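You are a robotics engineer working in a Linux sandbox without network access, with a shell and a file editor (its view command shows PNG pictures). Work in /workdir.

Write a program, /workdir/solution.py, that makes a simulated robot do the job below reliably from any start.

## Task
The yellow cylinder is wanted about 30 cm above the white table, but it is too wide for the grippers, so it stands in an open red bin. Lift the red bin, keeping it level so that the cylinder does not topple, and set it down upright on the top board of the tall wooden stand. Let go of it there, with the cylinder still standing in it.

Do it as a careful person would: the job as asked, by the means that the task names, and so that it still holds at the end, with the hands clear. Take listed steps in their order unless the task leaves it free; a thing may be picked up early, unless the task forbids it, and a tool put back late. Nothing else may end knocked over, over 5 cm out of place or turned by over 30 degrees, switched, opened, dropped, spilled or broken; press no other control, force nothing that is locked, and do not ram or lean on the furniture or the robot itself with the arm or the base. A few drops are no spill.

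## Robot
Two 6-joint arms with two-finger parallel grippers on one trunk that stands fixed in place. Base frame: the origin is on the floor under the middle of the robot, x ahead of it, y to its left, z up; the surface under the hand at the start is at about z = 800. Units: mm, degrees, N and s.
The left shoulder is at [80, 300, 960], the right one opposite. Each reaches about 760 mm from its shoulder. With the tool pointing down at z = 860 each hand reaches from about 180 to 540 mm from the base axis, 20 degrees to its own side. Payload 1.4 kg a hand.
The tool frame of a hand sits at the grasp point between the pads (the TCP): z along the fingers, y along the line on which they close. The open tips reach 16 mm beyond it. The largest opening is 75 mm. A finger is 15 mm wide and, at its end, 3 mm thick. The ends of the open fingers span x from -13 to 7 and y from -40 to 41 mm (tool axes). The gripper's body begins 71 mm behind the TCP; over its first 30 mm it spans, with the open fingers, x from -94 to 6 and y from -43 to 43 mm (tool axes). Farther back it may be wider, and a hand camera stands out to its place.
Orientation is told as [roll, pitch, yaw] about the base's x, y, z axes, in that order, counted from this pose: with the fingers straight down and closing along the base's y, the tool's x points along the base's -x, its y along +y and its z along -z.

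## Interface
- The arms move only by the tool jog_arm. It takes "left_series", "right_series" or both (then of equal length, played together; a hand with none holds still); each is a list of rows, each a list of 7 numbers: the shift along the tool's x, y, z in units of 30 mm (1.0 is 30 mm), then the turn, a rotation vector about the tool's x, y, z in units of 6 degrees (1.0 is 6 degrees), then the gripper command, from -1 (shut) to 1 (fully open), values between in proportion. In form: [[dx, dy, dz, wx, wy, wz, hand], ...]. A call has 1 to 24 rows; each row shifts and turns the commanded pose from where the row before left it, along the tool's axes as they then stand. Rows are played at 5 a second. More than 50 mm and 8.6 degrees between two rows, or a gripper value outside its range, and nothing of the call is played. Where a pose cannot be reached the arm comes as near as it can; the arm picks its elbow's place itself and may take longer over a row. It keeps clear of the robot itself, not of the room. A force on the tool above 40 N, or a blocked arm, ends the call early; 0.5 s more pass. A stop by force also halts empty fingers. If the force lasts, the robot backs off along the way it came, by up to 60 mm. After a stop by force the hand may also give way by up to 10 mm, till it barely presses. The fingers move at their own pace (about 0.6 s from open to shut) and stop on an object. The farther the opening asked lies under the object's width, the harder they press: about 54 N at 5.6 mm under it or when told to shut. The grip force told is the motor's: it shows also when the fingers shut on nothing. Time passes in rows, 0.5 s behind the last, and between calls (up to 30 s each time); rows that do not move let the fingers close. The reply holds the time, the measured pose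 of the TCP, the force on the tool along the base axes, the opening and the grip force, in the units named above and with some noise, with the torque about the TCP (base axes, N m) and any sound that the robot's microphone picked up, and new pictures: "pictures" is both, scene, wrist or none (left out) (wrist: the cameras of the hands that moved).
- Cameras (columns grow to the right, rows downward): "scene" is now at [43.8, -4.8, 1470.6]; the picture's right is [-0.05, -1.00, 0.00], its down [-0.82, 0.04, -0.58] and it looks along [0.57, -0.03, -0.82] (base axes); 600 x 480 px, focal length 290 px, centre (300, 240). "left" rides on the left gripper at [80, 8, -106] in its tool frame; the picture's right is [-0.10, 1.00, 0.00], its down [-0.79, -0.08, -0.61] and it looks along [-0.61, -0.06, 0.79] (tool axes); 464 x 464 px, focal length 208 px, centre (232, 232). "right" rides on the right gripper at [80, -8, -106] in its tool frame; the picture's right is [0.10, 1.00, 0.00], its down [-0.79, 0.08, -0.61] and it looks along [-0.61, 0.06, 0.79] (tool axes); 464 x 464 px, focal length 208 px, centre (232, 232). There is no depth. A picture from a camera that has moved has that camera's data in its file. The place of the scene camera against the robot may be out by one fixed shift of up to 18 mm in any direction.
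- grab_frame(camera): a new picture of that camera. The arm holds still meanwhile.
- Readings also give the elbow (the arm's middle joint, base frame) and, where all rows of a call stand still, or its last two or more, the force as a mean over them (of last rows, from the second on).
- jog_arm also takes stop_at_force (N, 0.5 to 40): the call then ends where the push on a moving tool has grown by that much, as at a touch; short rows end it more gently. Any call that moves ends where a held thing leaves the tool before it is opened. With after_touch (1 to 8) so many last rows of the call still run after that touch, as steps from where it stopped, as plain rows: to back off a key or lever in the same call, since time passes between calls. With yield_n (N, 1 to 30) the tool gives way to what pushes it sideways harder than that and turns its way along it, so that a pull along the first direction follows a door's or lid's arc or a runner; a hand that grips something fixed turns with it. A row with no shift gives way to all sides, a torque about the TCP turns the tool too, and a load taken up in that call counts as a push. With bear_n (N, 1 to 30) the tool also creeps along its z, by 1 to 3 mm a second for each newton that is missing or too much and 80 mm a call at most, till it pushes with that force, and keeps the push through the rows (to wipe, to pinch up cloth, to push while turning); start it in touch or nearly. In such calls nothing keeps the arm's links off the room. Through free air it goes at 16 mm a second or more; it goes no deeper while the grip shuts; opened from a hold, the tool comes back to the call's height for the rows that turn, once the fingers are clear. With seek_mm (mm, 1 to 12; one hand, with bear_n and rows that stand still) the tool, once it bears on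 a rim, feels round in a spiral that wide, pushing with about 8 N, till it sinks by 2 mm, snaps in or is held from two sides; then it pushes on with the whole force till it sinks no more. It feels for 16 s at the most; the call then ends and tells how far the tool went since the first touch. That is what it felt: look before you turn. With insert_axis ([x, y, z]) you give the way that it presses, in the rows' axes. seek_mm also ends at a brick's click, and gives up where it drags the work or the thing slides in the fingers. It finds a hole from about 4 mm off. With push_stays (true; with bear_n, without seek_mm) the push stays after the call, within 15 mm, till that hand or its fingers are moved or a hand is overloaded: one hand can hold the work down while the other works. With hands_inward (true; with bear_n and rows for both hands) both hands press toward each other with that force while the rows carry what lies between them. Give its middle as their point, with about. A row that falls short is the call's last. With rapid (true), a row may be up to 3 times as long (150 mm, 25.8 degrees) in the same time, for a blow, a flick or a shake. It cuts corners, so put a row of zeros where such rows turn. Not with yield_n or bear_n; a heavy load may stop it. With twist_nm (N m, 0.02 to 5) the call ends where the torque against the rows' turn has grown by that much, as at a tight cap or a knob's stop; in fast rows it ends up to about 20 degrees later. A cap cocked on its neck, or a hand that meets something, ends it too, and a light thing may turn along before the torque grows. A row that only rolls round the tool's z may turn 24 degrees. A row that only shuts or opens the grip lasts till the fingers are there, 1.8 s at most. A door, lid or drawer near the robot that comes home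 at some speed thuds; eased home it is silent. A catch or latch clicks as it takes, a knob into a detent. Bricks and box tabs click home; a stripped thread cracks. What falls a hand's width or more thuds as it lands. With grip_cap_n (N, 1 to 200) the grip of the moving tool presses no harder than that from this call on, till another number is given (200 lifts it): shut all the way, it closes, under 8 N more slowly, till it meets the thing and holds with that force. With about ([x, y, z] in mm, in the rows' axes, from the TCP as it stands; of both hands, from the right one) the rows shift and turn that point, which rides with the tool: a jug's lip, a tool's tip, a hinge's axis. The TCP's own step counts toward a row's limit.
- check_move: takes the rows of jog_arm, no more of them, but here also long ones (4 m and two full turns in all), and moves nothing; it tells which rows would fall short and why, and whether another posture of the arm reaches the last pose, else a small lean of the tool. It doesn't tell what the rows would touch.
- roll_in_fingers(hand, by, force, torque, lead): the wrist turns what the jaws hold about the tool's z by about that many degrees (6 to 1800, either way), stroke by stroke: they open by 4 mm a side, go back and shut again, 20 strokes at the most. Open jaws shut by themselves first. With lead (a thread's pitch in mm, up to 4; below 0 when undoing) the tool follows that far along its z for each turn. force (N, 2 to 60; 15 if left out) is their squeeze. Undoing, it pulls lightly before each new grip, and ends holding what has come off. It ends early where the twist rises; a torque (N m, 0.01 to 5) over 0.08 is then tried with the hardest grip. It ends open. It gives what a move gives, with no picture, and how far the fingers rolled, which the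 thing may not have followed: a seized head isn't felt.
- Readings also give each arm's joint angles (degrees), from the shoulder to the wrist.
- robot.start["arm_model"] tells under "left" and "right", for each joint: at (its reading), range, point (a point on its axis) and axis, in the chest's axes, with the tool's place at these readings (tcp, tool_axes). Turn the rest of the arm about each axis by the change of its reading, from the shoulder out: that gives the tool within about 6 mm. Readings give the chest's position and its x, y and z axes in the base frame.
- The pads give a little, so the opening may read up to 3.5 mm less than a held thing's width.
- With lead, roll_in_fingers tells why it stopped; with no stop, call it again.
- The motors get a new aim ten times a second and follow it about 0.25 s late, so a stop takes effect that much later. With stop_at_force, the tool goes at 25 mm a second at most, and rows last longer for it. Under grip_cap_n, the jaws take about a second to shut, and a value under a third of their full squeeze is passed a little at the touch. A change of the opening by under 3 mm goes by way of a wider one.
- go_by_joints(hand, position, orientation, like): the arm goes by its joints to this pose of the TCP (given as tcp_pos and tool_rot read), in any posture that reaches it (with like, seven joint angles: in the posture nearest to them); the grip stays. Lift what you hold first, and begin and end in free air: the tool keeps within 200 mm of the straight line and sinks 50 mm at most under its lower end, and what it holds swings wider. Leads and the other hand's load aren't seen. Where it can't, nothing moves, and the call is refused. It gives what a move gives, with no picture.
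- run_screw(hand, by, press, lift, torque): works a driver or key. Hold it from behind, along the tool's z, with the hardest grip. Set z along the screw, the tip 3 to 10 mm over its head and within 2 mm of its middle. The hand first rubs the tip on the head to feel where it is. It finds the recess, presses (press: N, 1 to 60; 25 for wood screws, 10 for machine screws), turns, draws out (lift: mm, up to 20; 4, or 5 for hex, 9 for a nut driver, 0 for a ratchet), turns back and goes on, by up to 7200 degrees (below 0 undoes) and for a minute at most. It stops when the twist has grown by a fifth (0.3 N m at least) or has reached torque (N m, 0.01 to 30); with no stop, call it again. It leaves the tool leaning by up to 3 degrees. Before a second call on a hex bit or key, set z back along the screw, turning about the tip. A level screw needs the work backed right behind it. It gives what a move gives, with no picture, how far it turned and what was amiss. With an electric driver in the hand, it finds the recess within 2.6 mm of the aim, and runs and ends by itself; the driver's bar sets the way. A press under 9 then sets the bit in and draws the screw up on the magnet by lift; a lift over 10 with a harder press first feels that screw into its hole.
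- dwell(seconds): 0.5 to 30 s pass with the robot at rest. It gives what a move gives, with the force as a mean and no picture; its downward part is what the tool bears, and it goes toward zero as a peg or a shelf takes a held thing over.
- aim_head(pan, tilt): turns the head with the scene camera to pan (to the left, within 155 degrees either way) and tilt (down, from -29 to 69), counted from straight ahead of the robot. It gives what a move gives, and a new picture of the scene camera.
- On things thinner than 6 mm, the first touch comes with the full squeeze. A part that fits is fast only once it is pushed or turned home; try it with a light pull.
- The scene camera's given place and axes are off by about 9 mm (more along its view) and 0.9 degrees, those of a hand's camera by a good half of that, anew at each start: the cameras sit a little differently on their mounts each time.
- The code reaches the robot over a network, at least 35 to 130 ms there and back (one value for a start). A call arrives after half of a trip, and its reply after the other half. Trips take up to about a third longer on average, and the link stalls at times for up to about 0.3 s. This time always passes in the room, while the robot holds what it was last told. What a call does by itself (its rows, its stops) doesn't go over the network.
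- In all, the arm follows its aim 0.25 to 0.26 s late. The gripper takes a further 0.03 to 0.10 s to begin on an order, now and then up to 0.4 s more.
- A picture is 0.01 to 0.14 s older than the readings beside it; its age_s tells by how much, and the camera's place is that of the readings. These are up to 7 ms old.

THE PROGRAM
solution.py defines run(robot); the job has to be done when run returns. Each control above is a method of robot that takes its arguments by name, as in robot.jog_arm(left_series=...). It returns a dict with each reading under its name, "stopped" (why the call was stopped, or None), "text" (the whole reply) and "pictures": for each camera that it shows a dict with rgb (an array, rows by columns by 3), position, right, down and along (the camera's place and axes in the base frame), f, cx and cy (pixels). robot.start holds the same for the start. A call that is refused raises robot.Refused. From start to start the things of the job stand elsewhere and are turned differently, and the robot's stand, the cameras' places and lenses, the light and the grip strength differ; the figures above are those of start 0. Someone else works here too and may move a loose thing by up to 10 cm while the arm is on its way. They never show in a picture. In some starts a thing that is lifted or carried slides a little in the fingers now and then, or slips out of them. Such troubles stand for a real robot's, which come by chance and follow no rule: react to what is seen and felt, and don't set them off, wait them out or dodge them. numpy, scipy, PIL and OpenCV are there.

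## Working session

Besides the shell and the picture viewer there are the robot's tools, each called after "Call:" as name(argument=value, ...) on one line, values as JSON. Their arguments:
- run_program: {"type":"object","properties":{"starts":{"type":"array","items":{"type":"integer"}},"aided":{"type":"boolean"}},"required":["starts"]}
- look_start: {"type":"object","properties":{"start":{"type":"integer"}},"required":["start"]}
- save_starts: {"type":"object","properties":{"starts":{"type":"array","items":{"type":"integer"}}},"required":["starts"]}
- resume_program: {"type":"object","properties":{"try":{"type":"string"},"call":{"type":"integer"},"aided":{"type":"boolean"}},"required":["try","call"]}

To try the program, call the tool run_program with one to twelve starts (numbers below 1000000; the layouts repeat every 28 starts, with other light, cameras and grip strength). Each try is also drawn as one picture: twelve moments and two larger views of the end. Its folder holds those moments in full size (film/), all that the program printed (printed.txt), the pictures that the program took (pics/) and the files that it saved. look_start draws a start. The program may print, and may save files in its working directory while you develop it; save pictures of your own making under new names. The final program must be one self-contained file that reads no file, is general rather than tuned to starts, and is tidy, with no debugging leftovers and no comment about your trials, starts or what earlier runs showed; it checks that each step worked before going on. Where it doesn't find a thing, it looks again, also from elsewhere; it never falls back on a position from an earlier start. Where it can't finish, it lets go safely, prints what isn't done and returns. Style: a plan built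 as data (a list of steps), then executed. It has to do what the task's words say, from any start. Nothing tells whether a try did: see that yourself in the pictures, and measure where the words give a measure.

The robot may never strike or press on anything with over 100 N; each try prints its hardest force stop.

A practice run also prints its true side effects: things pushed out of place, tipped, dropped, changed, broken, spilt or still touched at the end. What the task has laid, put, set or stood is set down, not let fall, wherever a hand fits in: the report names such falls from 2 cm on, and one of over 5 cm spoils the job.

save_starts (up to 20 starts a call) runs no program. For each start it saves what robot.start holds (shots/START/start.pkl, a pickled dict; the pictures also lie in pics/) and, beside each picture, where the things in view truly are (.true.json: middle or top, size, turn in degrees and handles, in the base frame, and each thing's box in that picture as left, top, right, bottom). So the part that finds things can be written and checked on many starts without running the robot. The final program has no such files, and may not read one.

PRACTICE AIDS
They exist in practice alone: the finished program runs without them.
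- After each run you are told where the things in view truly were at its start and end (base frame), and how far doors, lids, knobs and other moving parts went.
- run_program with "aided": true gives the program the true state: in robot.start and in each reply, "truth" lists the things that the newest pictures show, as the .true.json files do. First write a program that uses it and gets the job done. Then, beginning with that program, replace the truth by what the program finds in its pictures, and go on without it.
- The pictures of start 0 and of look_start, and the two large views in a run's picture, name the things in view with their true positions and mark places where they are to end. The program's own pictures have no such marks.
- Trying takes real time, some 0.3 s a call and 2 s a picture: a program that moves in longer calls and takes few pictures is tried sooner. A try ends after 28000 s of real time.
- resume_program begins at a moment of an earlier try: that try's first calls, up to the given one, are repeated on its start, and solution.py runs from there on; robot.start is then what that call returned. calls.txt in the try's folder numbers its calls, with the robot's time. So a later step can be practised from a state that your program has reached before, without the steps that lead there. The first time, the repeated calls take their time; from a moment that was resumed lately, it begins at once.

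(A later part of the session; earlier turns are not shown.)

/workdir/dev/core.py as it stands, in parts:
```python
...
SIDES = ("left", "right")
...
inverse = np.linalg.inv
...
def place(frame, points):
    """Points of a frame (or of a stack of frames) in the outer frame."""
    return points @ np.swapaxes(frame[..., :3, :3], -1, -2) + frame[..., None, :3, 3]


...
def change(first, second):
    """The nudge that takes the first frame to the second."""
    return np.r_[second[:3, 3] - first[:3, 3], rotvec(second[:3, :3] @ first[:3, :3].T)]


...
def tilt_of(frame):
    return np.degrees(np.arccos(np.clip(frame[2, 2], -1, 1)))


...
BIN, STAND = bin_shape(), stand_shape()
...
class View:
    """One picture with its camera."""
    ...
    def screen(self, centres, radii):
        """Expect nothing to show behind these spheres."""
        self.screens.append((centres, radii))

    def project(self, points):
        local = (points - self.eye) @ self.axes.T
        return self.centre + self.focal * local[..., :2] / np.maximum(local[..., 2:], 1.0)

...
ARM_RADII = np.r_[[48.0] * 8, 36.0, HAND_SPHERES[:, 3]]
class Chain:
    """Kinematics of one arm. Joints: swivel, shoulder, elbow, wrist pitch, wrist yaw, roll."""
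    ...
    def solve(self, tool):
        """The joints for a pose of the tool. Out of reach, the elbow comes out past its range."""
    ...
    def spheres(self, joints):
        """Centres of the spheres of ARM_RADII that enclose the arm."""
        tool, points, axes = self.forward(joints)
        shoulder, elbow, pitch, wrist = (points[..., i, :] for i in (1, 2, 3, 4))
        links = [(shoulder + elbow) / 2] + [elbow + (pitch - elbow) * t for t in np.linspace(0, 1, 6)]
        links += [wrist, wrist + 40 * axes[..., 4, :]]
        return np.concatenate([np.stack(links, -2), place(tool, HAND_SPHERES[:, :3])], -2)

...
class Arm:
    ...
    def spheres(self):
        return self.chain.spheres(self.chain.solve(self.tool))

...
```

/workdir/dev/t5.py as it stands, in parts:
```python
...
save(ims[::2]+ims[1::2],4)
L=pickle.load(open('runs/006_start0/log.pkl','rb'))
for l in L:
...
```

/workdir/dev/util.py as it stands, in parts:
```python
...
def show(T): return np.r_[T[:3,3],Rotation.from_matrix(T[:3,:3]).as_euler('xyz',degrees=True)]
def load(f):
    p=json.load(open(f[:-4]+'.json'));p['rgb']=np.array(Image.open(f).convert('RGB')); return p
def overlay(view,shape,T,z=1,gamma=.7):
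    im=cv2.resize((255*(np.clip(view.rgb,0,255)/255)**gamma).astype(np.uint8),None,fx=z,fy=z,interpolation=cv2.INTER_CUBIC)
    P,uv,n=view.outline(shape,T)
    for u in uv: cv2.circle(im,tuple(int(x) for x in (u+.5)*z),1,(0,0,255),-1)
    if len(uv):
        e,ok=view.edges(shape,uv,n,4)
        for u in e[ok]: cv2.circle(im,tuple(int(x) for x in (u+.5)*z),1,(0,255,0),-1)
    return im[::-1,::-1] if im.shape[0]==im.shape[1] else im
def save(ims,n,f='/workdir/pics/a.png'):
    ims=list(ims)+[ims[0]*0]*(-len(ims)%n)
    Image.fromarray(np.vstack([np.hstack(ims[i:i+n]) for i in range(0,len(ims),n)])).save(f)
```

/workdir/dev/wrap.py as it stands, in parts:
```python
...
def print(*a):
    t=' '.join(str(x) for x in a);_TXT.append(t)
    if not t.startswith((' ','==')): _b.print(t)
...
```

```bash
cd /workdir; cat dev/wrap.py; cat dev/ed.py; cat dev/t11.py; cat dev/exp_head.py; cat dev/util.py; cat dev/mont.py; ls runs; cat dev/t9.py
```

```text
# ===== development logging =====
import pickle as _pk, time as _tm
np.set_printoptions(precision=1,suppress=True,linewidth=220)
def _show(T): return None if T is None else np.r_[T[:3,3],Rotation.from_matrix(T[:3,:3]).as_euler('yxz',degrees=True)[[1,0,2]]]
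_LOG=[];_TXT=[]
import builtins as _b
def print(*a):
    t=' '.join(str(x) for x in a);_TXT.append(t)
    if not t.startswith((' ','==')): _b.print(t)
class _Spy:
    def __init__(s,r): s._r=r; s.start=r.start; s.Refused=r.Refused; s.truth=None; s.n=0
    def __getattr__(s,n):
        def f(**k):
            r=getattr(s._r,n)(**k); s.n+=1
            for x in r.get('truth',[]) if n=='grab_frame' else []:
                if x['name']=='parts bin': s.truth=[(y['name'][:5],y['centre'],y['yaw']+90,y['tilt'],y['foot_top_z']) for y in r['truth'] if y['name'] in('parts bin','yellow cylinder')]
            if n=='jog_arm':
                extra={a:b for a,b in r.items() if not a.startswith(('left_','right_','chest','head','pictures','text','time_s','truth','right joints','left joints')) and b}
                if extra: print('   EXTRA call',s.n,r['time_s'],extra)
                if r['stopped']: print('   TEXT',r['text'].replace('\n',' | '))
            return r
        return f
def _wrap(cls,name,after):
    old=getattr(cls,name)
    def new(s,*a,**k):
        out=old(s,*a,**k); after(s,out,*a,**k); return out
    setattr(cls,name,new)
def _mv(s,o,*a,**k):
    r=s.rig.reading
    print('   mv #%d t'%s.rig.robot.n,r['time_s'],s.side,'aim',_show(s.aim@FINGERS_DOWN),'err',change(s.aim,s.tool),'F',r[s.side+'_contact_force'],'gap',s.opening,r[s.side+'_grip_force'],'q',s.chain.solve(s.aim).round())
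_wrap(Arm,'move',_mv);_wrap(Arm,'set_fingers',_mv)
_wrap(View,'best_fit',lambda s,o,shape,*a:print('     fit','scene' if s.screens else 'wrist',shape.colour,_show(o[0]),'%.2f'%o[1]))
_wrap(Job,'see_hold',lambda s,o,*a:print('   hold',o,_show(s.hold@FINGERS_DOWN)))
def _wl(s,o,*a):
    print('   LOAD bin',_show(s.bin),'misread',s.misreading,'TRUE',s.rig.robot.truth)
    _LOG.append(dict(step=_STEP[0],side=s.arm.side,base=s.arm.chain.base,aim=s.arm.aim,tool=s.arm.tool,hold=s.hold,bin=s.bin,stand=s.stand,load=s.load,truth=s.rig.robot.truth,t=s.rig.reading['time_s'],grip=s.rig.reading[s.arm.side+'_grip_force']))
_wrap(Job,'watch_load',_wl)
_STEP=[None]
def _named(st):
    def f(job,*a):
        _STEP[0]=st.name
        print('==',st.name,'t',job.rig.reading['time_s'],'cpu %.1f'%_tm.process_time()); out=st.action(job,*a)
        if st.action is Job.choose_grip: print('GRIP',job.grip.side,_show(job.grip.hold@FINGERS_DOWN)[[1,4]],job.grip.turn,'%.1f'%job.grip.cost)
        return out
    return st._replace(action=f)
_execute=execute
def execute(job,plan): return _execute(job,[_named(s) for s in plan])
_run=run
def run(robot):
    try: _run(_Spy(robot))
    finally:
        if _LOG: print('tilts',[int(round(tilt_of(l['bin']))) for l in _LOG],'pitch',[int(round(-_show(l['hold']@FINGERS_DOWN)[4])) for l in _LOG],'gz',[int(round(l['hold'][2,3])) for l in _LOG],'grip',_LOG[0]['grip'])
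        _pk.dump(_LOG,open('log.pkl','wb')); open('log.txt','w').write('\n'.join(_TXT)+'\n')
P='/workdir/dev/core.py'
s=open(P).read()
def rep(a,b):
    global s
    assert s.count(a)==1,(s.count(a),a)
    s=s.replace(a,b)
def span(a,b,new):
    global s
    assert s.count(a)==1,(s.count(a),a)
    i=s.index(a);j=s.index(b,i) if b else len(s)
    s=s[:i]+new+s[j:]
def done():
    open(P,'w').write(s);open('/workdir/solution.py','w').write(s+open('/workdir/dev/wrap.py').read())
from util import *
def tip(view,tool,point,base):
    at,to=view.project(place(tool,np.array([point,base],float)))
    down=(to-at)/length(to-at)
    grid=np.dstack(np.meshgrid(*[np.arange(-40,40.1,.5)]*2))
    patch=np.log(sample(view.rgb.max(2),at+grid,cv2.INTER_LINEAR)+10)
    k=grid[56:-56,56:-56]
    a=k@down;b=np.abs(k@(down[::-1]*[1,-1]))
    depth=np.minimum(a,2+.38*a-b)
    ker=-np.tanh(depth)*(np.abs(depth)<4)
    m=(np.abs(depth)<4).astype(np.float32)
    sc=cv2.matchTemplate(patch,ker.astype(np.float32),cv2.TM_CCOEFF_NORMED,mask=m)
    j=np.unravel_index(np.nan_to_num(sc).argmax(),sc.shape)
    return at+grid[24:-24,24:-24][j],sc[j]
if __name__=='__main__':
  ims=[];O={}
  for i in range(40):
   s=pickle.load(open(f'/workdir/shots/{i}/start.pkl','rb'))
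   for side in SIDES:
    v=View(s['pictures'][side])
    tool=pose(s[side+'_tcp_pos'],Rotation.from_euler('xyz',s[side+'_tool_rot'],degrees=True).as_rotvec(degrees=True))@FINGERS_DOWN
    h=s[side+'_finger_gap']/2+1.5
    P=np.array([(3,y*h,16) for y in (1,-1)])
    R=[tip(v,tool,p,p+[-8,np.sign(p[1])*3,-25]) for p in P]
    rays=v.rays(np.array([r[0] for r in R]))@tool[:3,:3]
    eye=place(inverse(tool),v.eye[None])[0]
    t=np.linalg.lstsq(np.c_[rays[0],-rays[1]],P[0]-P[1],rcond=None)
    seen=eye+(rays*t[0][:,None]).mean(0)
    O[i,side]=seen-P.mean(0)
    use=side==('left' if i%28 in (3,13,23) else 'right')
    print(i,side,'*' if use else ' ',O[i,side],'%.2f %.2f'%(R[0][1],R[1][1]),'res %.1f'%t[1][0]**.5)
    im=cv2.resize(s['pictures'][side]['rgb'],None,fx=1.5,fy=1.5)
    for u,_ in R: cv2.circle(im,tuple(int(x) for x in (u+.5)*1.5),1,(0,255,0),-1)
    cv2.putText(im,str(i),(205,285),0,.5,(0,255,255))
    if side=='left': ims.append(im[265:405,200:480])
  save(ims,5);pickle.dump(O,open('t11.pkl','wb'))
  for side in SIDES:
    A=np.array([o for k,o in O.items() if k[1]==side]);print(side,np.median(A,0),A.mean(0),A.std(0))

np.set_printoptions(precision=1,suppress=True,linewidth=220)
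def setup(robot,p,e):
    class R: pass
    rig=R();rig.robot=robot;rig.reading=robot.start
    arm=Arm.__new__(Arm);arm.rig=rig;arm.side='right';arm.chain=Chain(np.array([60.,-300,960]));arm.fingers=SHUT
    T=np.eye(4);T[:3,3]=p;T[:3,:3]=Rotation.from_euler('yxz',[e[1],e[0],e[2]],degrees=True).as_matrix();arm.aim=T@FINGERS_DOWN
    def go(P,extra=0,pace=8):
        b=arm.tool
        rows=arm.rows([P],pace)+[[0,0,0,0,0,0,arm.fingers]]*extra;r=rig.reading=robot.jog_arm(right_series=rows);arm.aim=P
        e=change(P,arm.tool)
        print(len(rows),'moved %.1f'%length(change(b,arm.tool)[:3]),'err',e,'%.1f %.1f'%(length(e[:3]),length(e[3:])),'dq',arm.chain.solve(arm.tool)-arm.chain.solve(P),r['right_contact_force'],(r['stopped'] or '')[:52])
        if r['stopped']: arm.aim=arm.tool
        return r['stopped']
    return arm,go
import sys,json,glob,pickle,time; sys.path.insert(0,'/workdir/dev')
from core import *
import core
from PIL import Image
np.set_printoptions(precision=1,suppress=True,linewidth=220)
def show(T): return np.r_[T[:3,3],Rotation.from_matrix(T[:3,:3]).as_euler('xyz',degrees=True)]
def load(f):
    p=json.load(open(f[:-4]+'.json'));p['rgb']=np.array(Image.open(f).convert('RGB')); return p
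def overlay(view,shape,T,z=1,gamma=.7):
    im=cv2.resize((255*(np.clip(view.rgb,0,255)/255)**gamma).astype(np.uint8),None,fx=z,fy=z,interpolation=cv2.INTER_CUBIC)
    P,uv,n=view.outline(shape,T)
    for u in uv: cv2.circle(im,tuple(int(x) for x in (u+.5)*z),1,(0,0,255),-1)
    if len(uv):
        e,ok=view.edges(shape,uv,n,4)
        for u in e[ok]: cv2.circle(im,tuple(int(x) for x in (u+.5)*z),1,(0,255,0),-1)
    return im[::-1,::-1] if im.shape[0]==im.shape[1] else im
def save(ims,n,f='/workdir/pics/a.png'):
    ims=list(ims)+[ims[0]*0]*(-len(ims)%n)
    Image.fromarray(np.vstack([np.hstack(ims[i:i+n]) for i in range(0,len(ims),n)])).save(f)
import sys,glob
from PIL import Image,ImageDraw
out=sys.argv[1]; fs=sys.argv[3:]; n=int(sys.argv[2])
w=max(Image.open(f).size[0] for f in fs);h=max(Image.open(f).size[1] for f in fs)
W=Image.new('RGB',(w*n,h*((len(fs)+n-1)//n)))
for j,f in enumerate(fs):
    im=Image.open(f).convert('RGB')
    if im.size==(464,464): im=im.rotate(180)
    ImageDraw.Draw(im).text((3,3),'/'.join(f.split('/')[-3::2]),fill=(0,255,255))
    W.paste(im,(j%n*w,j//n*h))
W.save(out)
003_start0
004_start0
005_start4
006_start0
006_start4
007_start1
007_start2
007_start3
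007_start4
007_start5
007_start8
008_start10
008_start11
008_start12
008_start13
008_start14
008_start15
008_start16
008_start17
008_start18
008_start6
008_start7
008_start9
009_start11
010_start11
011_start11
012_start11
013_start11
from util import *
class Fake:
    def __init__(s,i): s.start=pickle.load(open(f'/workdir/shots/{i}/start.pkl','rb'))
job=Job(Fake(2))
L=[(450,91),(477,130),(339,130),(500,368),(549,80),(450,-98),(500,57),(489,180),(450,228),(500,235),(570,80),(550,216),(450,-49),(450,332),(407,130),(550,5),(450,212),(550,119),(525,130),(500,96),(450,236),(550,4),(500,-38),(500,345),(550,30),(550,2),(379,180)]
def g(x,y,db=(0,0),ds=(0,0)):
    job.bin=level([x+db[0],y+db[1],800,0]);job.stand=level([x+70+ds[0],y-300+ds[1],800,0]);job.others=[(level([x+50,y+270,800,0]),[[(-35,-35,0),(35,35,145)]])]
    r=best_grip(job.rig.arms,job.bin,job.board(),job.obstacles(False))
    return '   ----    ' if r is None else '%s%s%d%+03d:%-4.0f'%(r.side[0],'+' if r.hold[1,3]>0 else '-',-show(r.hold@FINGERS_DOWN)[4].round(),r.turn,r.cost)
D=[(100*np.cos(a),100*np.sin(a)) for a in np.radians(range(0,360,45))]
for i,(x,y) in enumerate(L):
    print('%2d'%i,g(x,y),'|',*[g(x,y,db=d) for d in D],'|',*[g(x,y,ds=d) for d in D],sep='')
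```

```bash
cd /workdir/dev; cat > t12.py <<'E'
from util import *
import sys
for d in sys.argv[1:]:
    L=pickle.load(open(d+'/log.pkl','rb'))
    print(d)
    for l in L:
        read=l['tool']@inverse(l['hold'])
        tr=[t for t in l['truth'] or [] if t[0]=='parts']
        c=place(l['bin'],np.array([[0,0,62.5]]))[0]
        print('  %-12s'%l['step'][:12],'t%5.1f'%l['t'],'bin',show(l['bin']),'mis',change(read,l['bin']),'tilt %.1f'%tilt_of(l['bin']),'true',tr and (tr[0][3],c-tr[0][1]))
E
python t12.py ../runs/008_start14 ../runs/007_start1 ../runs/008_start16 ../runs/008_start9 ../runs/008_start10; ls ../runs/008_start14 ../runs/008_start14/pics | head -30
```

```text
../runs/008_start14
  grip the wal t 33.4 bin [417.3 116.2 778.5  -4.7   1.1  -0.1] mis [  4.3   2.  -13.4   1.7  -0.4  -1.6] tilt 4.8 true (0, array([ 10.5, -10.7, -22.2]))
  lift the bin t 38.1 bin [415.8 115.3 805.   -0.9  -1.    0.3] mis [  2.9   2.8 -12.9   2.9  -1.4  -1.8] tilt 1.4 true (2, array([  9.7, -10.7, -20.5]))
  grip the wal t 76.7 bin [401.7 118.  786.5  -4.8   1.7   0.5] mis [-3.   0.4 -5.2  1.6  0.4 -1.3] tilt 5.1 true (0, array([  5.5, -13.8, -14.2]))
  grip the wal t117.1 bin [406.3 119.2 779.1  -4.6   0.8  -1.3] mis [  3.7   2.2 -13.4   1.9  -0.5  -1.4] tilt 4.7 true (0, array([  9.3, -10.8, -21.6]))
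  lift the bin t121.4 bin [404.8 117.7 801.5  -1.2  -0.5  -1. ] mis [  3.6   2.9 -13.6   2.9  -1.1  -1.8] tilt 1.3 true (2, array([ 10.2, -10. , -21.1]))
  lift the bin t123.7 bin [398.1 120.6 823.5  -0.5   0.9  -0.3] mis [-2.2  0.6 -7.1  2.1 -0.4 -1.4] tilt 1.1 true (3, array([  6.1, -11.8, -15. ]))
  carry the bi t129.2 bin [396.7 110.2 914.9  -0.2   0.3   2.8] mis [-5.   0.1 -3.1  1.5 -0.  -1.6] tilt 0.4 true (4, array([  4.9, -12.5, -11.6]))
  carry the bi t132.4 bin [ 391.2   87.7 1028.1    0.5    0.1    9.5] mis [-1.9  5.7 -8.9  1.4  0.3 -1.3] tilt 0.5 true (4, array([  9.4,  -5.8, -19.4]))
  carry the bi t135.7 bin [ 387.7   18.2 1128.7    1.1   -0.5   14. ] mis [-6.9  1.4  7.1  2.8 -0.2 -2. ] tilt 1.2 true (4, array([  3.5, -10.2,  -4.8]))
  carry the bi t139.0 bin [ 414.6  -85.5 1156.5   -0.7    2.3   16.9] mis [-1.3 -3.6  8.1  2.4 -1.7 -1.8] tilt 2.4 true (3, array([  6.7, -12.1,  -3. ]))
  carry the bi t142.0 bin [ 477.3 -185.3 1133.1    0.4   -0.    -0.1] mis [ 0.8 -5.8 11.9  3.3 -2.1 -1.7] tilt 0.4 true (2, array([  6.3, -14.8,  -1.4]))
  set the bin  t147.4 bin [ 481.6 -186.4 1101.     0.7   -0.3   -1.1] mis [ 0.7 -3.  14.4  4.5 -2.2 -1.4] tilt 0.8 true (1, array([  5.2, -13.2,  -1.5]))
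../runs/007_start1
  grip the wal t 31.0 bin [491.6 133.1 802.   -2.9   1.7   1.9] mis [11.6  2.1 12.2 -0.3 -0.4  0.3] tilt 3.3 true (0, array([18.3,  0.3,  1.4]))
  lift the bin t 35.4 bin [491.7 133.6 823.8  -1.2  -0.3   3. ] mis [10.1  2.7 12.   0.1 -0.8  0.6] tilt 1.3 true (2, array([17.4,  0.9,  3.3]))
  carry the bi t 41.4 bin [493.6 114.4 905.4  -0.3  -0.5   3.1] mis [ 9.5  2.5 14.2 -0.3 -1.   0.3] tilt 0.6 true (2, array([18. , -0.3,  5.9]))
  carry the bi t 44.6 bin [ 497.8   75.5 1019.4    0.1    0.     5.5] mis [ 9.2  2.7 19.  -0.1 -1.2  0.1] tilt 0.1 true (2, array([17.9, -0.6,  8.9]))
  carry the bi t 48.0 bin [ 502.9   28.2 1125.9    1.7   -0.5    6.2] mis [ 9.2  3.5 22.7  0.8 -1.2  0. ] tilt 1.7 true (3, array([17.6, -0.7, 12.3]))
  carry the bi t 51.0 bin [ 525.1  -66.1 1145.5   -0.3    0.5    4.7] mis [10.6  1.8 24.5  1.2 -1.3  0. ] tilt 0.6 true (0, array([16.6, -1.8, 13. ]))
  carry the bi t 54.1 bin [ 559.  -181.5 1142.2   -0.1    1.1   -0.2] mis [11.5 -4.7 23.   0.7 -0.8 -0.4] tilt 1.2 true (1, array([17.3, -5.3, 11.7]))
  set the bin  t 59.3 bin [ 565.7 -178.4 1115.    -0.3   -1.6   -0.3] mis [13.8 -5.4 26.   1.2 -1.9 -0.6] tilt 1.6 true (2, array([18. , -5. , 12.4]))
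../runs/008_start16
  grip the wal t 34.4 bin [485.  211.5 788.7  -1.7   3.3   1.2] mis [-8.4  4.5  5.4 -0.3 -0.3 -1.6] tilt 3.7 true (0, array([ 17.5,  -4.6, -10.9]))
  lift the bin t 39.0 bin [487.6 201.9 789.2  -1.4  -0.2   0.6] mis [-3.2  5.2 -2.2  0.4 -1.3 -2.4] tilt 1.4 true (2, array([ 22.3,  -1.6, -15.3]))
  lift the bin t 42.0 bin [460.4 210.6 813.3  -2.1   1.7   1.1] mis [ 0.6  9.1 -7.3  0.2 -1.  -0.9] tilt 2.7 true (1, array([ 25.1,   2.9, -19.2]))
  lift the bin t 44.4 bin [467.  215.5 826.8   1.1   1.4  -1.8] mis [  7.   11.9 -11.1   0.9   0.6  -1.4] tilt 1.8 true (2, array([ 33.6,   4.3, -23.7]))
  carry the bi t 50.4 bin [440.6 189.  934.1  -2.1  -2.7   1.2] mis [-8.3  8.7  4.  -0.3 -1.2 -1.1] tilt 3.4 true (4, array([19.6, -2.8, -9.5]))
  carry the bi t 54.0 bin [ 431.9  160.6 1046.2    1.9    0.1   11.3] mis [-10.9   4.6  11.6   0.7  -1.4  -1.6] tilt 1.9 true (3, array([16.5, -5.4, -3.4]))
  carry the bi t 57.5 bin [ 430.    78.5 1142.5    1.3   -1.3   23.4] mis [-10.9   1.2  16.9   2.1  -1.5  -0.6] tilt 1.8 true (2, array([14.3, -7.3,  0.9]))
  carry the bi t 60.6 bin [ 462.7   -5.2 1150.8   -1.8    0.    17.7] mis [-8.8 -2.2 17.2  1.3 -2.1 -0.7] tilt 1.8 true (2, array([14.2, -9.3,  2.2]))
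  carry the bi t 63.7 bin [ 525.3  -95.9 1140.4    0.4   -0.3   -1.3] mis [-8.8  0.9 19.6  1.5 -2.2 -0.7] tilt 0.5 true (2, array([ 11.9, -11.3,   2.9]))
  set the bin  t 69.2 bin [ 532.2  -96.7 1101.7    0.4   -0.2   -1.4] mis [-5.1  1.2 19.5  2.  -2.5 -0.9] tilt 0.5 true (1, array([ 14.9, -12.1,   0.2]))
../runs/008_start9
  grip the wal t 28.7 bin [532.5 231.1 790.1  -1.8   1.    2.1] mis [24.8  5.4  7.   1.5 -2.6 -0.5] tilt 2.1 true (0, array([ 34.6,  -5.8, -10.5]))
  lift the bin t 33.0 bin [534.  231.1 805.8  -2.5   0.7   2.7] mis [26.5  6.1  2.6  0.9 -2.4 -0.1] tilt 2.6 true (1, array([ 36.7,  -4.1, -11.7]))
  lift the bin t 35.3 bin [529.7 235.4 830.8   0.2   0.2   0.2] mis [26.5  6.1  2.6  0.9 -2.4 -0.1] tilt 0.2 true (2, array([ 36.9,  -3.8, -12.7]))
  carry the bi t 41.1 bin [513.1 223.5 945.4   0.3  -1.9   8.3] mis [24.4 10.8  2.5  0.5 -2.8 -0.3] tilt 1.9 true (3, array([ 37.1,  -0.1, -12.1]))
  carry the bi t 44.5 bin [ 483.6  181.5 1039.8   -0.9    1.1   19.9] mis [22.1  9.7  6.9  0.2 -2.5 -0.7] tilt 1.4 true (1, array([33.4, -1.1, -7.8]))
  carry the bi t 48.1 bin [ 471.9   99.8 1134.2    1.     3.8   23.4] mis [20.8  9.5 13.1  1.2 -2.1 -1.2] tilt 3.9 true (4, array([30.2, -1.5, -2.4]))
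  carry the bi t 51.3 bin [ 502.9   15.1 1163.8   -0.1    3.5   19. ] mis [20.1  4.4 16.3  0.9 -2.1 -1.5] tilt 3.5 true (3, array([28.5, -4.6, -0.8]))
  carry the bi t 54.6 bin [ 582.4  -77.  1134.4   -0.     4.2    5.5] mis [21.3  1.2 20.1  1.  -3.2 -1.2] tilt 4.2 true (4, array([29. , -6.5, -0.3]))
  carry the bi t 56.9 bin [ 598.3  -72.4 1124.3    0.5    1.7    4.6] mis [16.4  0.1 22.4  1.  -2.7 -1.3] tilt 1.8 true (1, array([24.2, -5.8,  1.8]))
  set the bin  t 62.4 bin [ 603.8  -73.9 1103.4    0.1   -1.8    5.2] mis [21.9  0.1 23.6  1.8 -3.9 -1.3] tilt 1.8 true (2, array([29.8, -7.2, -0.1]))
../runs/008_start10
  grip the wal t 30.2 bin [583.8  84.8 808.9  -1.4   0.4   1.4] mis [15.  -3.9  3.  -5.8  0.1  2.4] tilt 1.5 true (0, array([15.3,  3.4,  8.3]))
  lift the bin t 34.7 bin [584.2  84.3 834.1  -2.2  -0.    2. ] mis [10.9 -3.6  3.5 -5.9  0.3  3.2] tilt 2.2 true (1, array([13.1,  2.6, 13.6]))
  lift the bin t 37.2 bin [584.4  82.3 840.    0.2   0.7   0. ] mis [ 9.2 -4.4  6.2 -5.5  0.6  3.5] tilt 0.7 true (1, array([11.2,  2.1, 15.5]))
  carry the bi t 43.2 bin [593.1  49.7 946.    0.   -1.1  -0.2] mis [ 7.1 -3.8  9.  -6.  -0.1  2.7] tilt 1.1 true (2, array([ 9.9, -0.3, 18.5]))
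  carry the bi t 47.0 bin [ 603.     8.1 1085.7    2.1    0.3    3.4] mis [ 6.1  0.6  9.8 -3.6 -0.   2.8] tilt 2.2 true (1, array([10.5,  0.8, 19.2]))
  carry the bi t 50.6 bin [ 621.   -89.1 1151.2    1.2    0.2    0.3] mis [ 7.   0.7 11.2 -2.4  0.5  2.6] tilt 1.2 true (0, array([11.2, -1.4, 18.7]))
  carry the bi t 54.2 bin [ 649.3 -232.2 1152.5   -0.1   -0.4   -5.9] mis [ 9.1 -4.  10.4 -2.4  0.6  2. ] tilt 0.4 true (1, array([12.9, -6.1, 18. ]))
  carry the bi t 56.5 bin [ 652.2 -226.4 1141.2   -0.6    0.9   -5.3] mis [ 9.3 -6.4 10.3 -2.9  0.7  2.1] tilt 1.1 true (1, array([12.3, -4.7, 17.7]))
  set the bin  t 62.1 bin [ 659.7 -221.3 1118.9    1.1   -1.1   -5.4] mis [10.7 -3.9 13.3 -2.2 -0.   2. ] tilt 1.6 true (1, array([13.3, -4.4, 17.3]))
../runs/008_start14:
calls.txt
film
film.png
log.pkl
log.txt
pics
printed.txt
solution.py

../runs/008_start14/pics:
000_left.json
000_left.png
000_right.json
000_right.png
000_scene.json
000_scene.png
001_scene.json
001_scene.png
007_scene.json
007_scene.png
008_right.json
008_right.png
010_right.json
010_right.png
013_right.json
013_right.png
015_right.json
015_right.png
017_right.json
```

```bash
cd /workdir/dev; cat > t13.py <<'E'
from util import *
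import re
def cases(d):
    L=pickle.load(open(d+'/log.pkl','rb'))
    calls=open(d+'/calls.txt').read().splitlines()
    return L,calls
if __name__=='__main__':
    L,calls=cases('../runs/008_start14')
    print('\n'.join(c[:150] for c in calls[:30]))
    print(open('../runs/008_start14/pics/001_scene.json').read())
E
python t13.py; ls ../runs/008_start14/pics | grep png | tr '\n' ' '
```

```text
1 2.5 s aim_head
2 8.3 s jog_arm
3 14.7 s jog_arm
4 19.6 s jog_arm
5 19.7 s grab_frame
6 21.6 s grab_frame
7 23.5 s jog_arm
8 23.6 s grab_frame
9 25.4 s jog_arm
10 25.5 s grab_frame
11 28.0 s jog_arm
12 28.0 s grab_frame
13 29.3 s jog_arm
14 29.4 s grab_frame
15 30.6 s jog_arm
16 30.7 s grab_frame
17 33.4 s jog_arm
18 33.4 s grab_frame
19 33.7 s grab_frame
20 38.1 s jog_arm
21 38.1 s grab_frame
22 38.4 s grab_frame
23 40.3 s jog_arm
24 43.0 s jog_arm
25 46.4 s jog_arm
26 46.5 s grab_frame
27 54.2 s jog_arm
28 54.2 s grab_frame
29 56.6 s aim_head
30 63.4 s jog_arm
{"position": [54.8, -13.6, 1485.3], "right": [-0.1338, -0.991, 0.0], "down": [-0.7145, 0.0965, -0.693], "along": [0.6868, -0.0928, -0.7209], "f": 225.5, "cx": 300.0, "cy": 240.0, "age_s": 0.079}
000_left.png 000_right.png 000_scene.png 001_scene.png 007_scene.png 008_right.png 010_right.png 013_right.png 015_right.png 017_right.png 020_right.png 022_right.png 023_scene.png 025_right.png 026_scene.png 031_scene.png 034_scene.png 035_scene.png 038_scene.png 039_right.png 041_right.png 044_right.png 046_right.png 048_right.png 051_right.png 052_scene.png 057_scene.png 060_scene.png 061_scene.png 064_scene.png 065_right.png 067_right.png 070_right.png 072_right.png 074_right.png 076_right.png 079_right.png 080_scene.png 082_right.png 083_scene.png 085_right.png 086_scene.png 088_right.png 089_scene.png 091_right.png 092_scene.png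 094_right.png 095_scene.png 097_right.png 098_scene.png 100_right.png 101_scene.png 103_right.png 104_scene.png 108_scene.png 110_scene.png 111_scene.png 112_scene.png 
```

```bash
cd /workdir/dev; cat > t13.py <<'E'
from util import *
import re,os
def cases(d):
    L=pickle.load(open(d+'/log.pkl','rb'))
    fs=[f for f in sorted(glob.glob(d+'/pics/*_scene.png')) if int(f[-13:-10])>1 and any(os.path.exists(d+'/pics/%03d_%s.png'%(int(f[-13:-10])-1,s)) for s in SIDES)]
    if len(fs)!=len(L): print('skip',d,len(fs),len(L)); return []
    out=[]
    for l,f in zip(L,fs):
        v=View(load(f));ch=Chain(l['base']);v.screen(ch.spheres(ch.solve(l['tool'])),ARM_RADII)
        out.append((l,v,f))
    return out
def crop(v,T,z=5,n=130):
    im=overlay(v,BIN,T,z);c=(v.project(place(T,np.array([[0,0,70.]])))[0]*z).astype(int)
    im=np.pad(im,((n*z,n*z),(n*z,n*z),(0,0)))
    return im[c[1]+n*z//2:c[1]+n*z*3//2,c[0]+n*z//2:c[0]+n*z*3//2]
if __name__=='__main__':
    C=cases('../runs/008_start14');D=cases('../runs/008_start16');E=cases('../runs/007_start1')
    save([crop(v,l['bin']) for l,v,f in (C[0],C[6],C[7],D[0],D[3],E[0])],3)
E
python t13.py
```

```text
skip ../runs/007_start1 7 8Traceback (most recent call last):
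  File "/workdir/dev/t13.py", line 18, in <module>
    save([crop(v,l['bin']) for l,v,f in (C[0],C[6],C[7],D[0],D[3],E[0])],3)
                                                                  ~^^^
IndexError: list index out of range
```

View /workdir/pics/a.png

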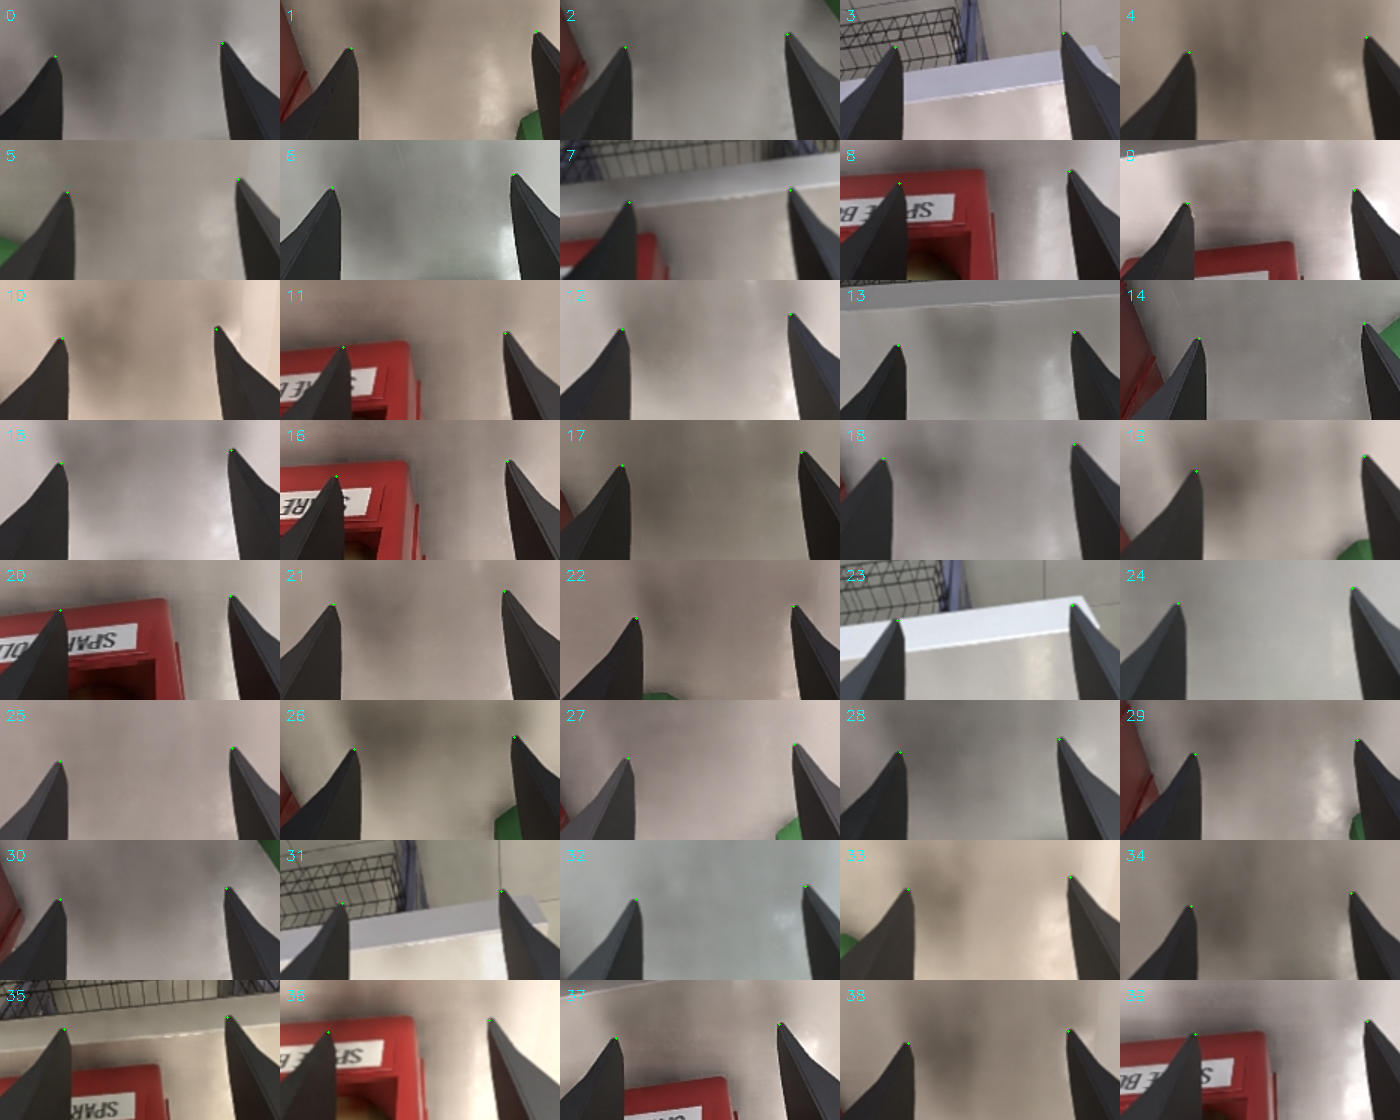

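```bash
cd /workdir/dev; sed -i "s#E=cases('../runs/007_start1')#E=cases('../runs/008_start9')#" t13.py; python t13.py
```

```text
(no output)
```

View /workdir/pics/a.png

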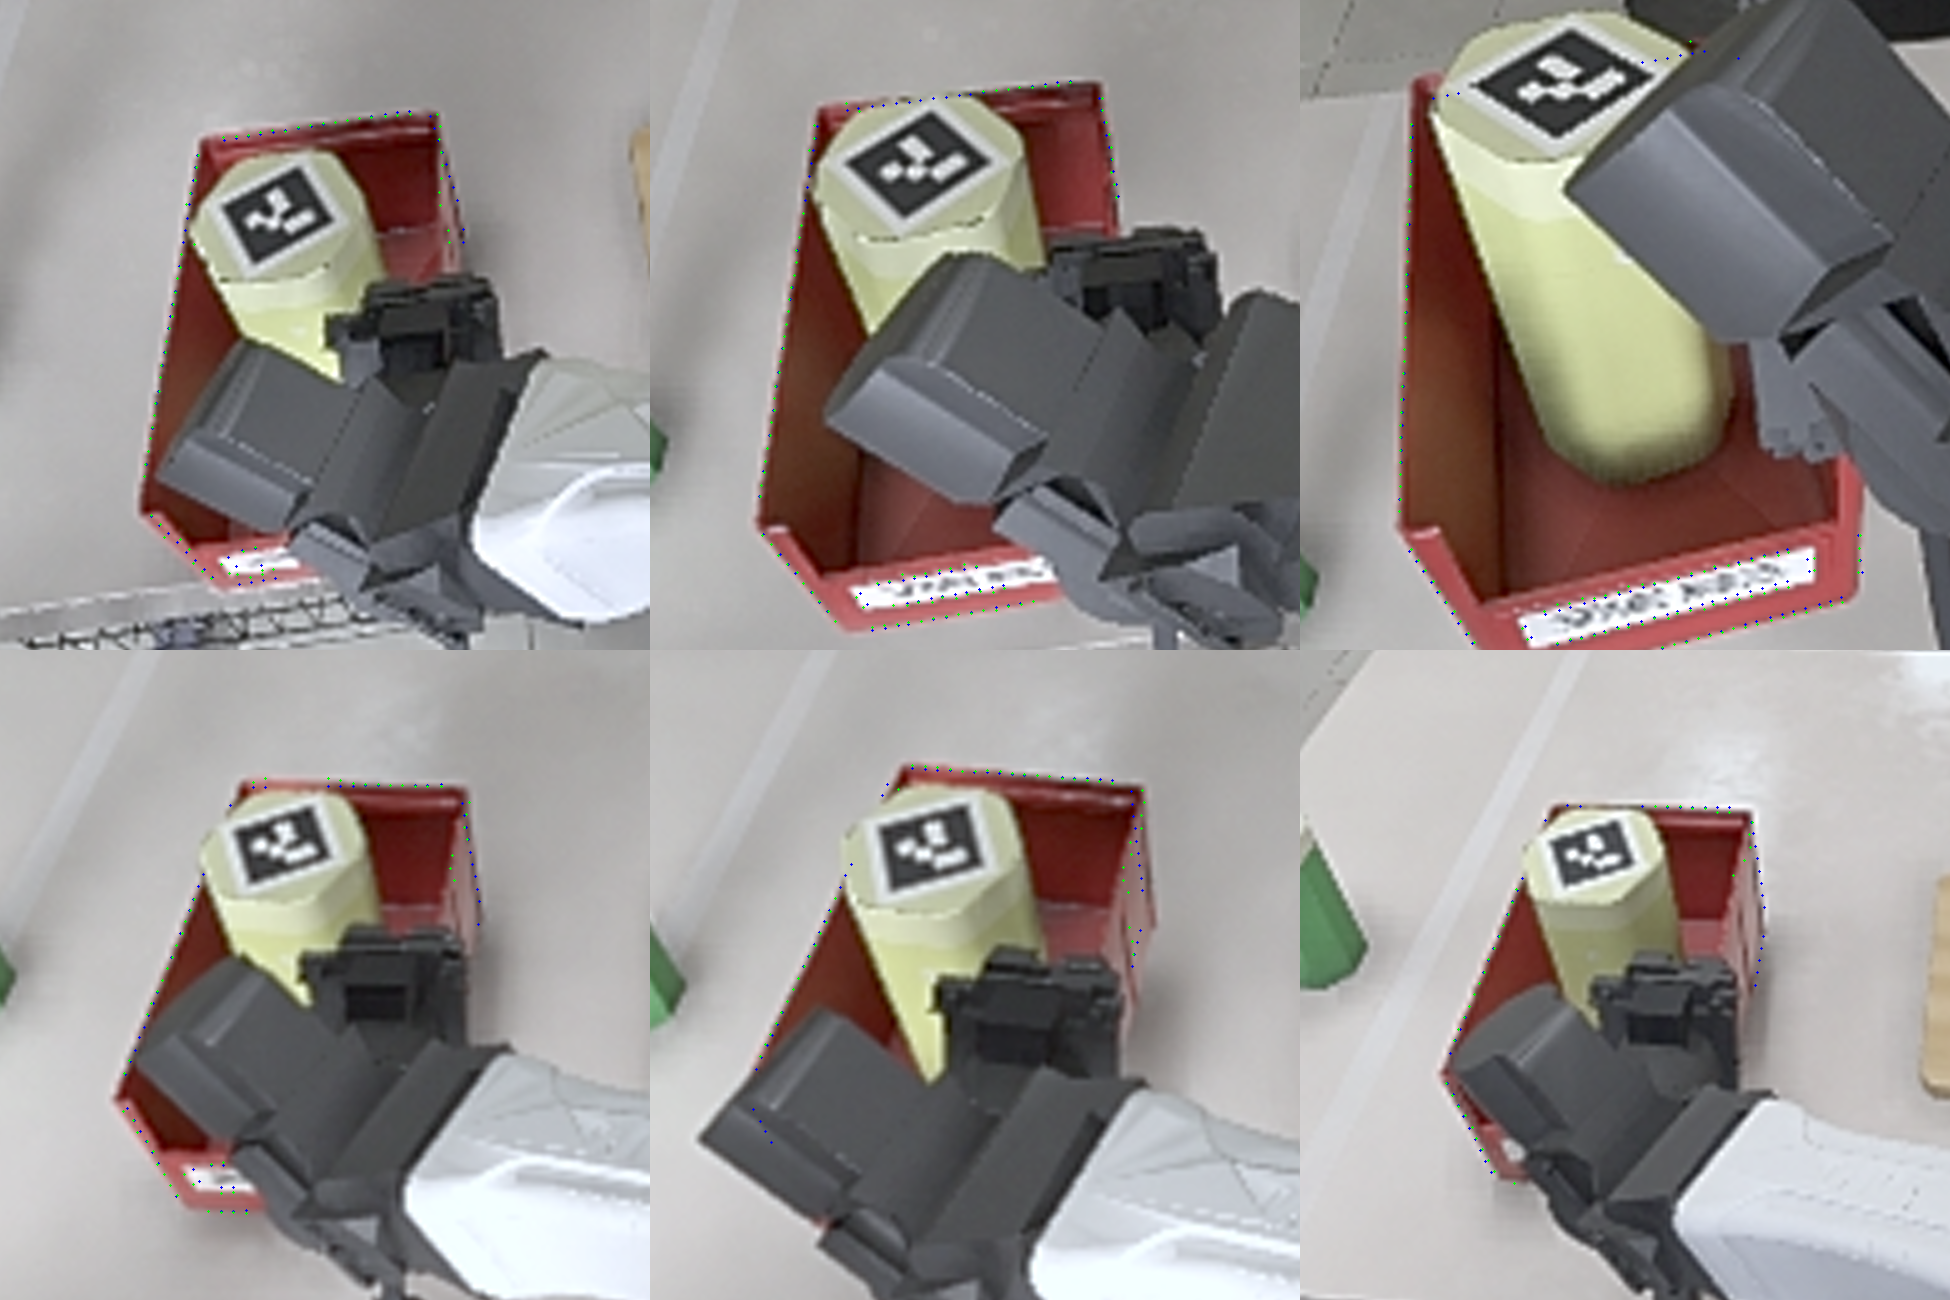

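```bash
cd /workdir/runs; for s in 10 11 12 13 16 18; do grep -A1 -E "^== (park the free|bring the hand)" 008_start$s/log.txt | grep mv | head -2| cut -c1-190; done; grep -B1 -A12 "== set the bin" 008_start16/log.txt | cut -c1-220
```

```text
   mv #2 t 9.0 left aim [ 146.4  449.5 1016.     0.   -15.    60. ] err [ 1.6  0.6 -0.7  0.  -0.1 -0.4] F [0.8, 0.9, 0.3] gap 75.0 0.0 q [ 60. -25. 115.  75.   0.   0.]
   mv #4 t 16.6 right aim [425.5  12.2 965.   -0.  -77.   -0.3] err [0.7 0.4 5.  0.7 0.1 0.2] F [1.4, -0.4, 2.4] gap 42.7 0.1 q [ 56.  18. 119. -24. -54.  18.]
   mv #2 t 8.8 left aim [ 146.5  449.4 1016.1    0.   -15.    60. ] err [ 0.7 -0.9  1.3 -0.3 -0.3  0.1] F [0.5, -1.6, -1.8] gap 75.3 0.1 q [ 60. -25. 115.  75.   0.   0.]
   mv #4 t 16.5 right aim [407.8 157.3 965.    0.  -77.    0.2] err [ 0.9 -0.5  5.5  0.8 -0.   0.1] F [1.0, 1.8, 2.1] gap 43.1 0.1 q [ 67.  41.  81.  -1. -63.  27.]
   mv #2 t 9.4 left aim [ 146.4  449.6 1016.     0.   -15.    60. ] err [ 2.1  0.  -3.2 -0.8  0.  -0.3] F [1.9, -0.6, -1.5] gap 75.2 0.0 q [ 60. -25. 115.  75.   0.   0.]
   mv #3 t 15.8 right aim [307.6  16.5 965.   -0.  -65.   -0.6] err [-0.3  0.1  3.7  0.9 -0.  -0.1] F [0.6, -4.5, -0.4] gap 43.1 0.1 q [ 70.   8. 115.  21. -59.  50.]
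   mv #2 t 8.3 right aim [ 216.5 -373.  1016.1    0.   -15.   -25. ] err [ 3.5 -1.9  1.5 -0.3 -0.2 -0.1] F [2.8, -0.5, 1.9] gap 75.0 0.0 q [-25. -25. 115.  75.  -0.   0.]
   mv #3 t 14.1 left aim [298.3 400.6 965.    0.  -68.    0.5] err [ 1.1 -1.1  2.  -0.8  0.2  0.3] F [-1.3, 3.2, 2.7] gap 43.0 0.1 q [ 45. -47. 159.   7. -40.  20.]
   mv #2 t 9.6 left aim [ 146.3  449.6 1016.1    0.   -15.    60. ] err [ 1.7 -1.9  0.1 -0.6 -0.   0. ] F [1.4, -2.3, -3.0] gap 75.0 0.1 q [ 60. -25. 115.  75.   0.   0.]
   mv #4 t 17.5 right aim [299.4 142.8 965.   -0.  -65.   -1.3] err [ 0.8 -1.6  4.   0.5  0.4  0.5] F [0.4, -3.8, 0.0] gap 43.0 0.1 q [ 76.  37.  74.  45. -62.  63.]
   mv #2 t 9.4 left aim [ 146.2  449.5 1016.     0.   -15.    60. ] err [ 1.7  0.8 -0.2 -0.  -0.2 -0.6] F [1.9, 2.0, 1.1] gap 75.1 0.1 q [ 60. -25. 115.  75.  -0.   0.]
   mv #4 t 17.4 right aim [367.9  48.3 965.   -0.  -68.    1.1] err [ 0.8  0.6  5.5  0.8  0.1 -0.1] F [0.1, -0.1, 1.3] gap 43.1 0.1 q [ 64.  17. 109.   5. -55.  36.]
   LOAD bin [ 525.3  -95.9 1140.4    0.4   -0.3   -1.3] misread [-8.8  0.9 19.6  1.5 -2.2 -0.7] TRUE [('parts', [513.0, -85.0, 1200.0], -1.0, 2, [1135.0, 1266.0]), ('yello', [511.0, -84.0, 1238.0], -1.0, 2, [1141.0, 1335
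== set the bin on the board t 63.7 cpu 16.9
   mv #48 t 69.2 right aim [ 474.1 -163.6 1188.     0.2  -62.6   -0.5] err [-0.9  1.2  2.3 -0.1 -0.6  0.8] F [1.4, 2.6, 2.2] gap 2.7 51.4 q [ 26.   2.  74.  44. -23.  13.]
     fit wrist red [ 537.3  -97.9 1082.2   -1.7    2.3   -0.5] 0.85
   hold True [-67.6 -68.2 103.5   1.7 -65.5   0.8]
     fit scene red [ 532.2  -96.7 1101.7    0.4   -0.2   -1.4] 0.85
     fit scene wood [524.2 -99.3 802.5  -0.    0.   -0.1] 0.66
   LOAD bin [ 532.2  -96.7 1101.7    0.4   -0.2   -1.4] misread [-5.1  1.2 19.5  2.  -2.5 -0.9] TRUE [('parts', [517.0, -85.0, 1164.0], -1.0, 1, [1099.0, 1229.0]), ('yello', [516.0, -84.0, 1202.0], -1.0, 1, [1105.0, 1299
   mv #51 t 71.0 right aim [ 473.2 -162.4 1187.3    0.1  -63.2    0.3] err [-0.7  1.3  3.1 -0.1 -0.3  0.4] F [4.0, 1.7, 6.0] gap 2.7 50.9 q [ 26.   1.  76.  42. -22.  12.]
== let go and draw back t 71.0 cpu 17.4
   mv #52 t 73.8 right aim [ 473.2 -162.4 1187.3    0.1  -63.2    0.3] err [ 1.   0.6  4.7  0.4 -0.9 -0. ] F [1.8, 1.9, 4.0] gap 43.7 0.1 q [ 26.   1.  76.  42. -22.  12.]
   mv #53 t 77.0 right aim [ 377.3 -165.2 1227.7   -1.7  -69.7   -0.5] err [ 1.8  0.  -2.  -0.1  0.3  0.3] F [1.6, 0.9, 0.9] gap 43.7 0.0 q [ 38. -15.  84.  46. -36.  14.]
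== take the hand away t 77.0 cpu 17.4
     fit scene red [ 528.6  -97.3 1100.8    0.1    0.3    1.1] 0.86
```

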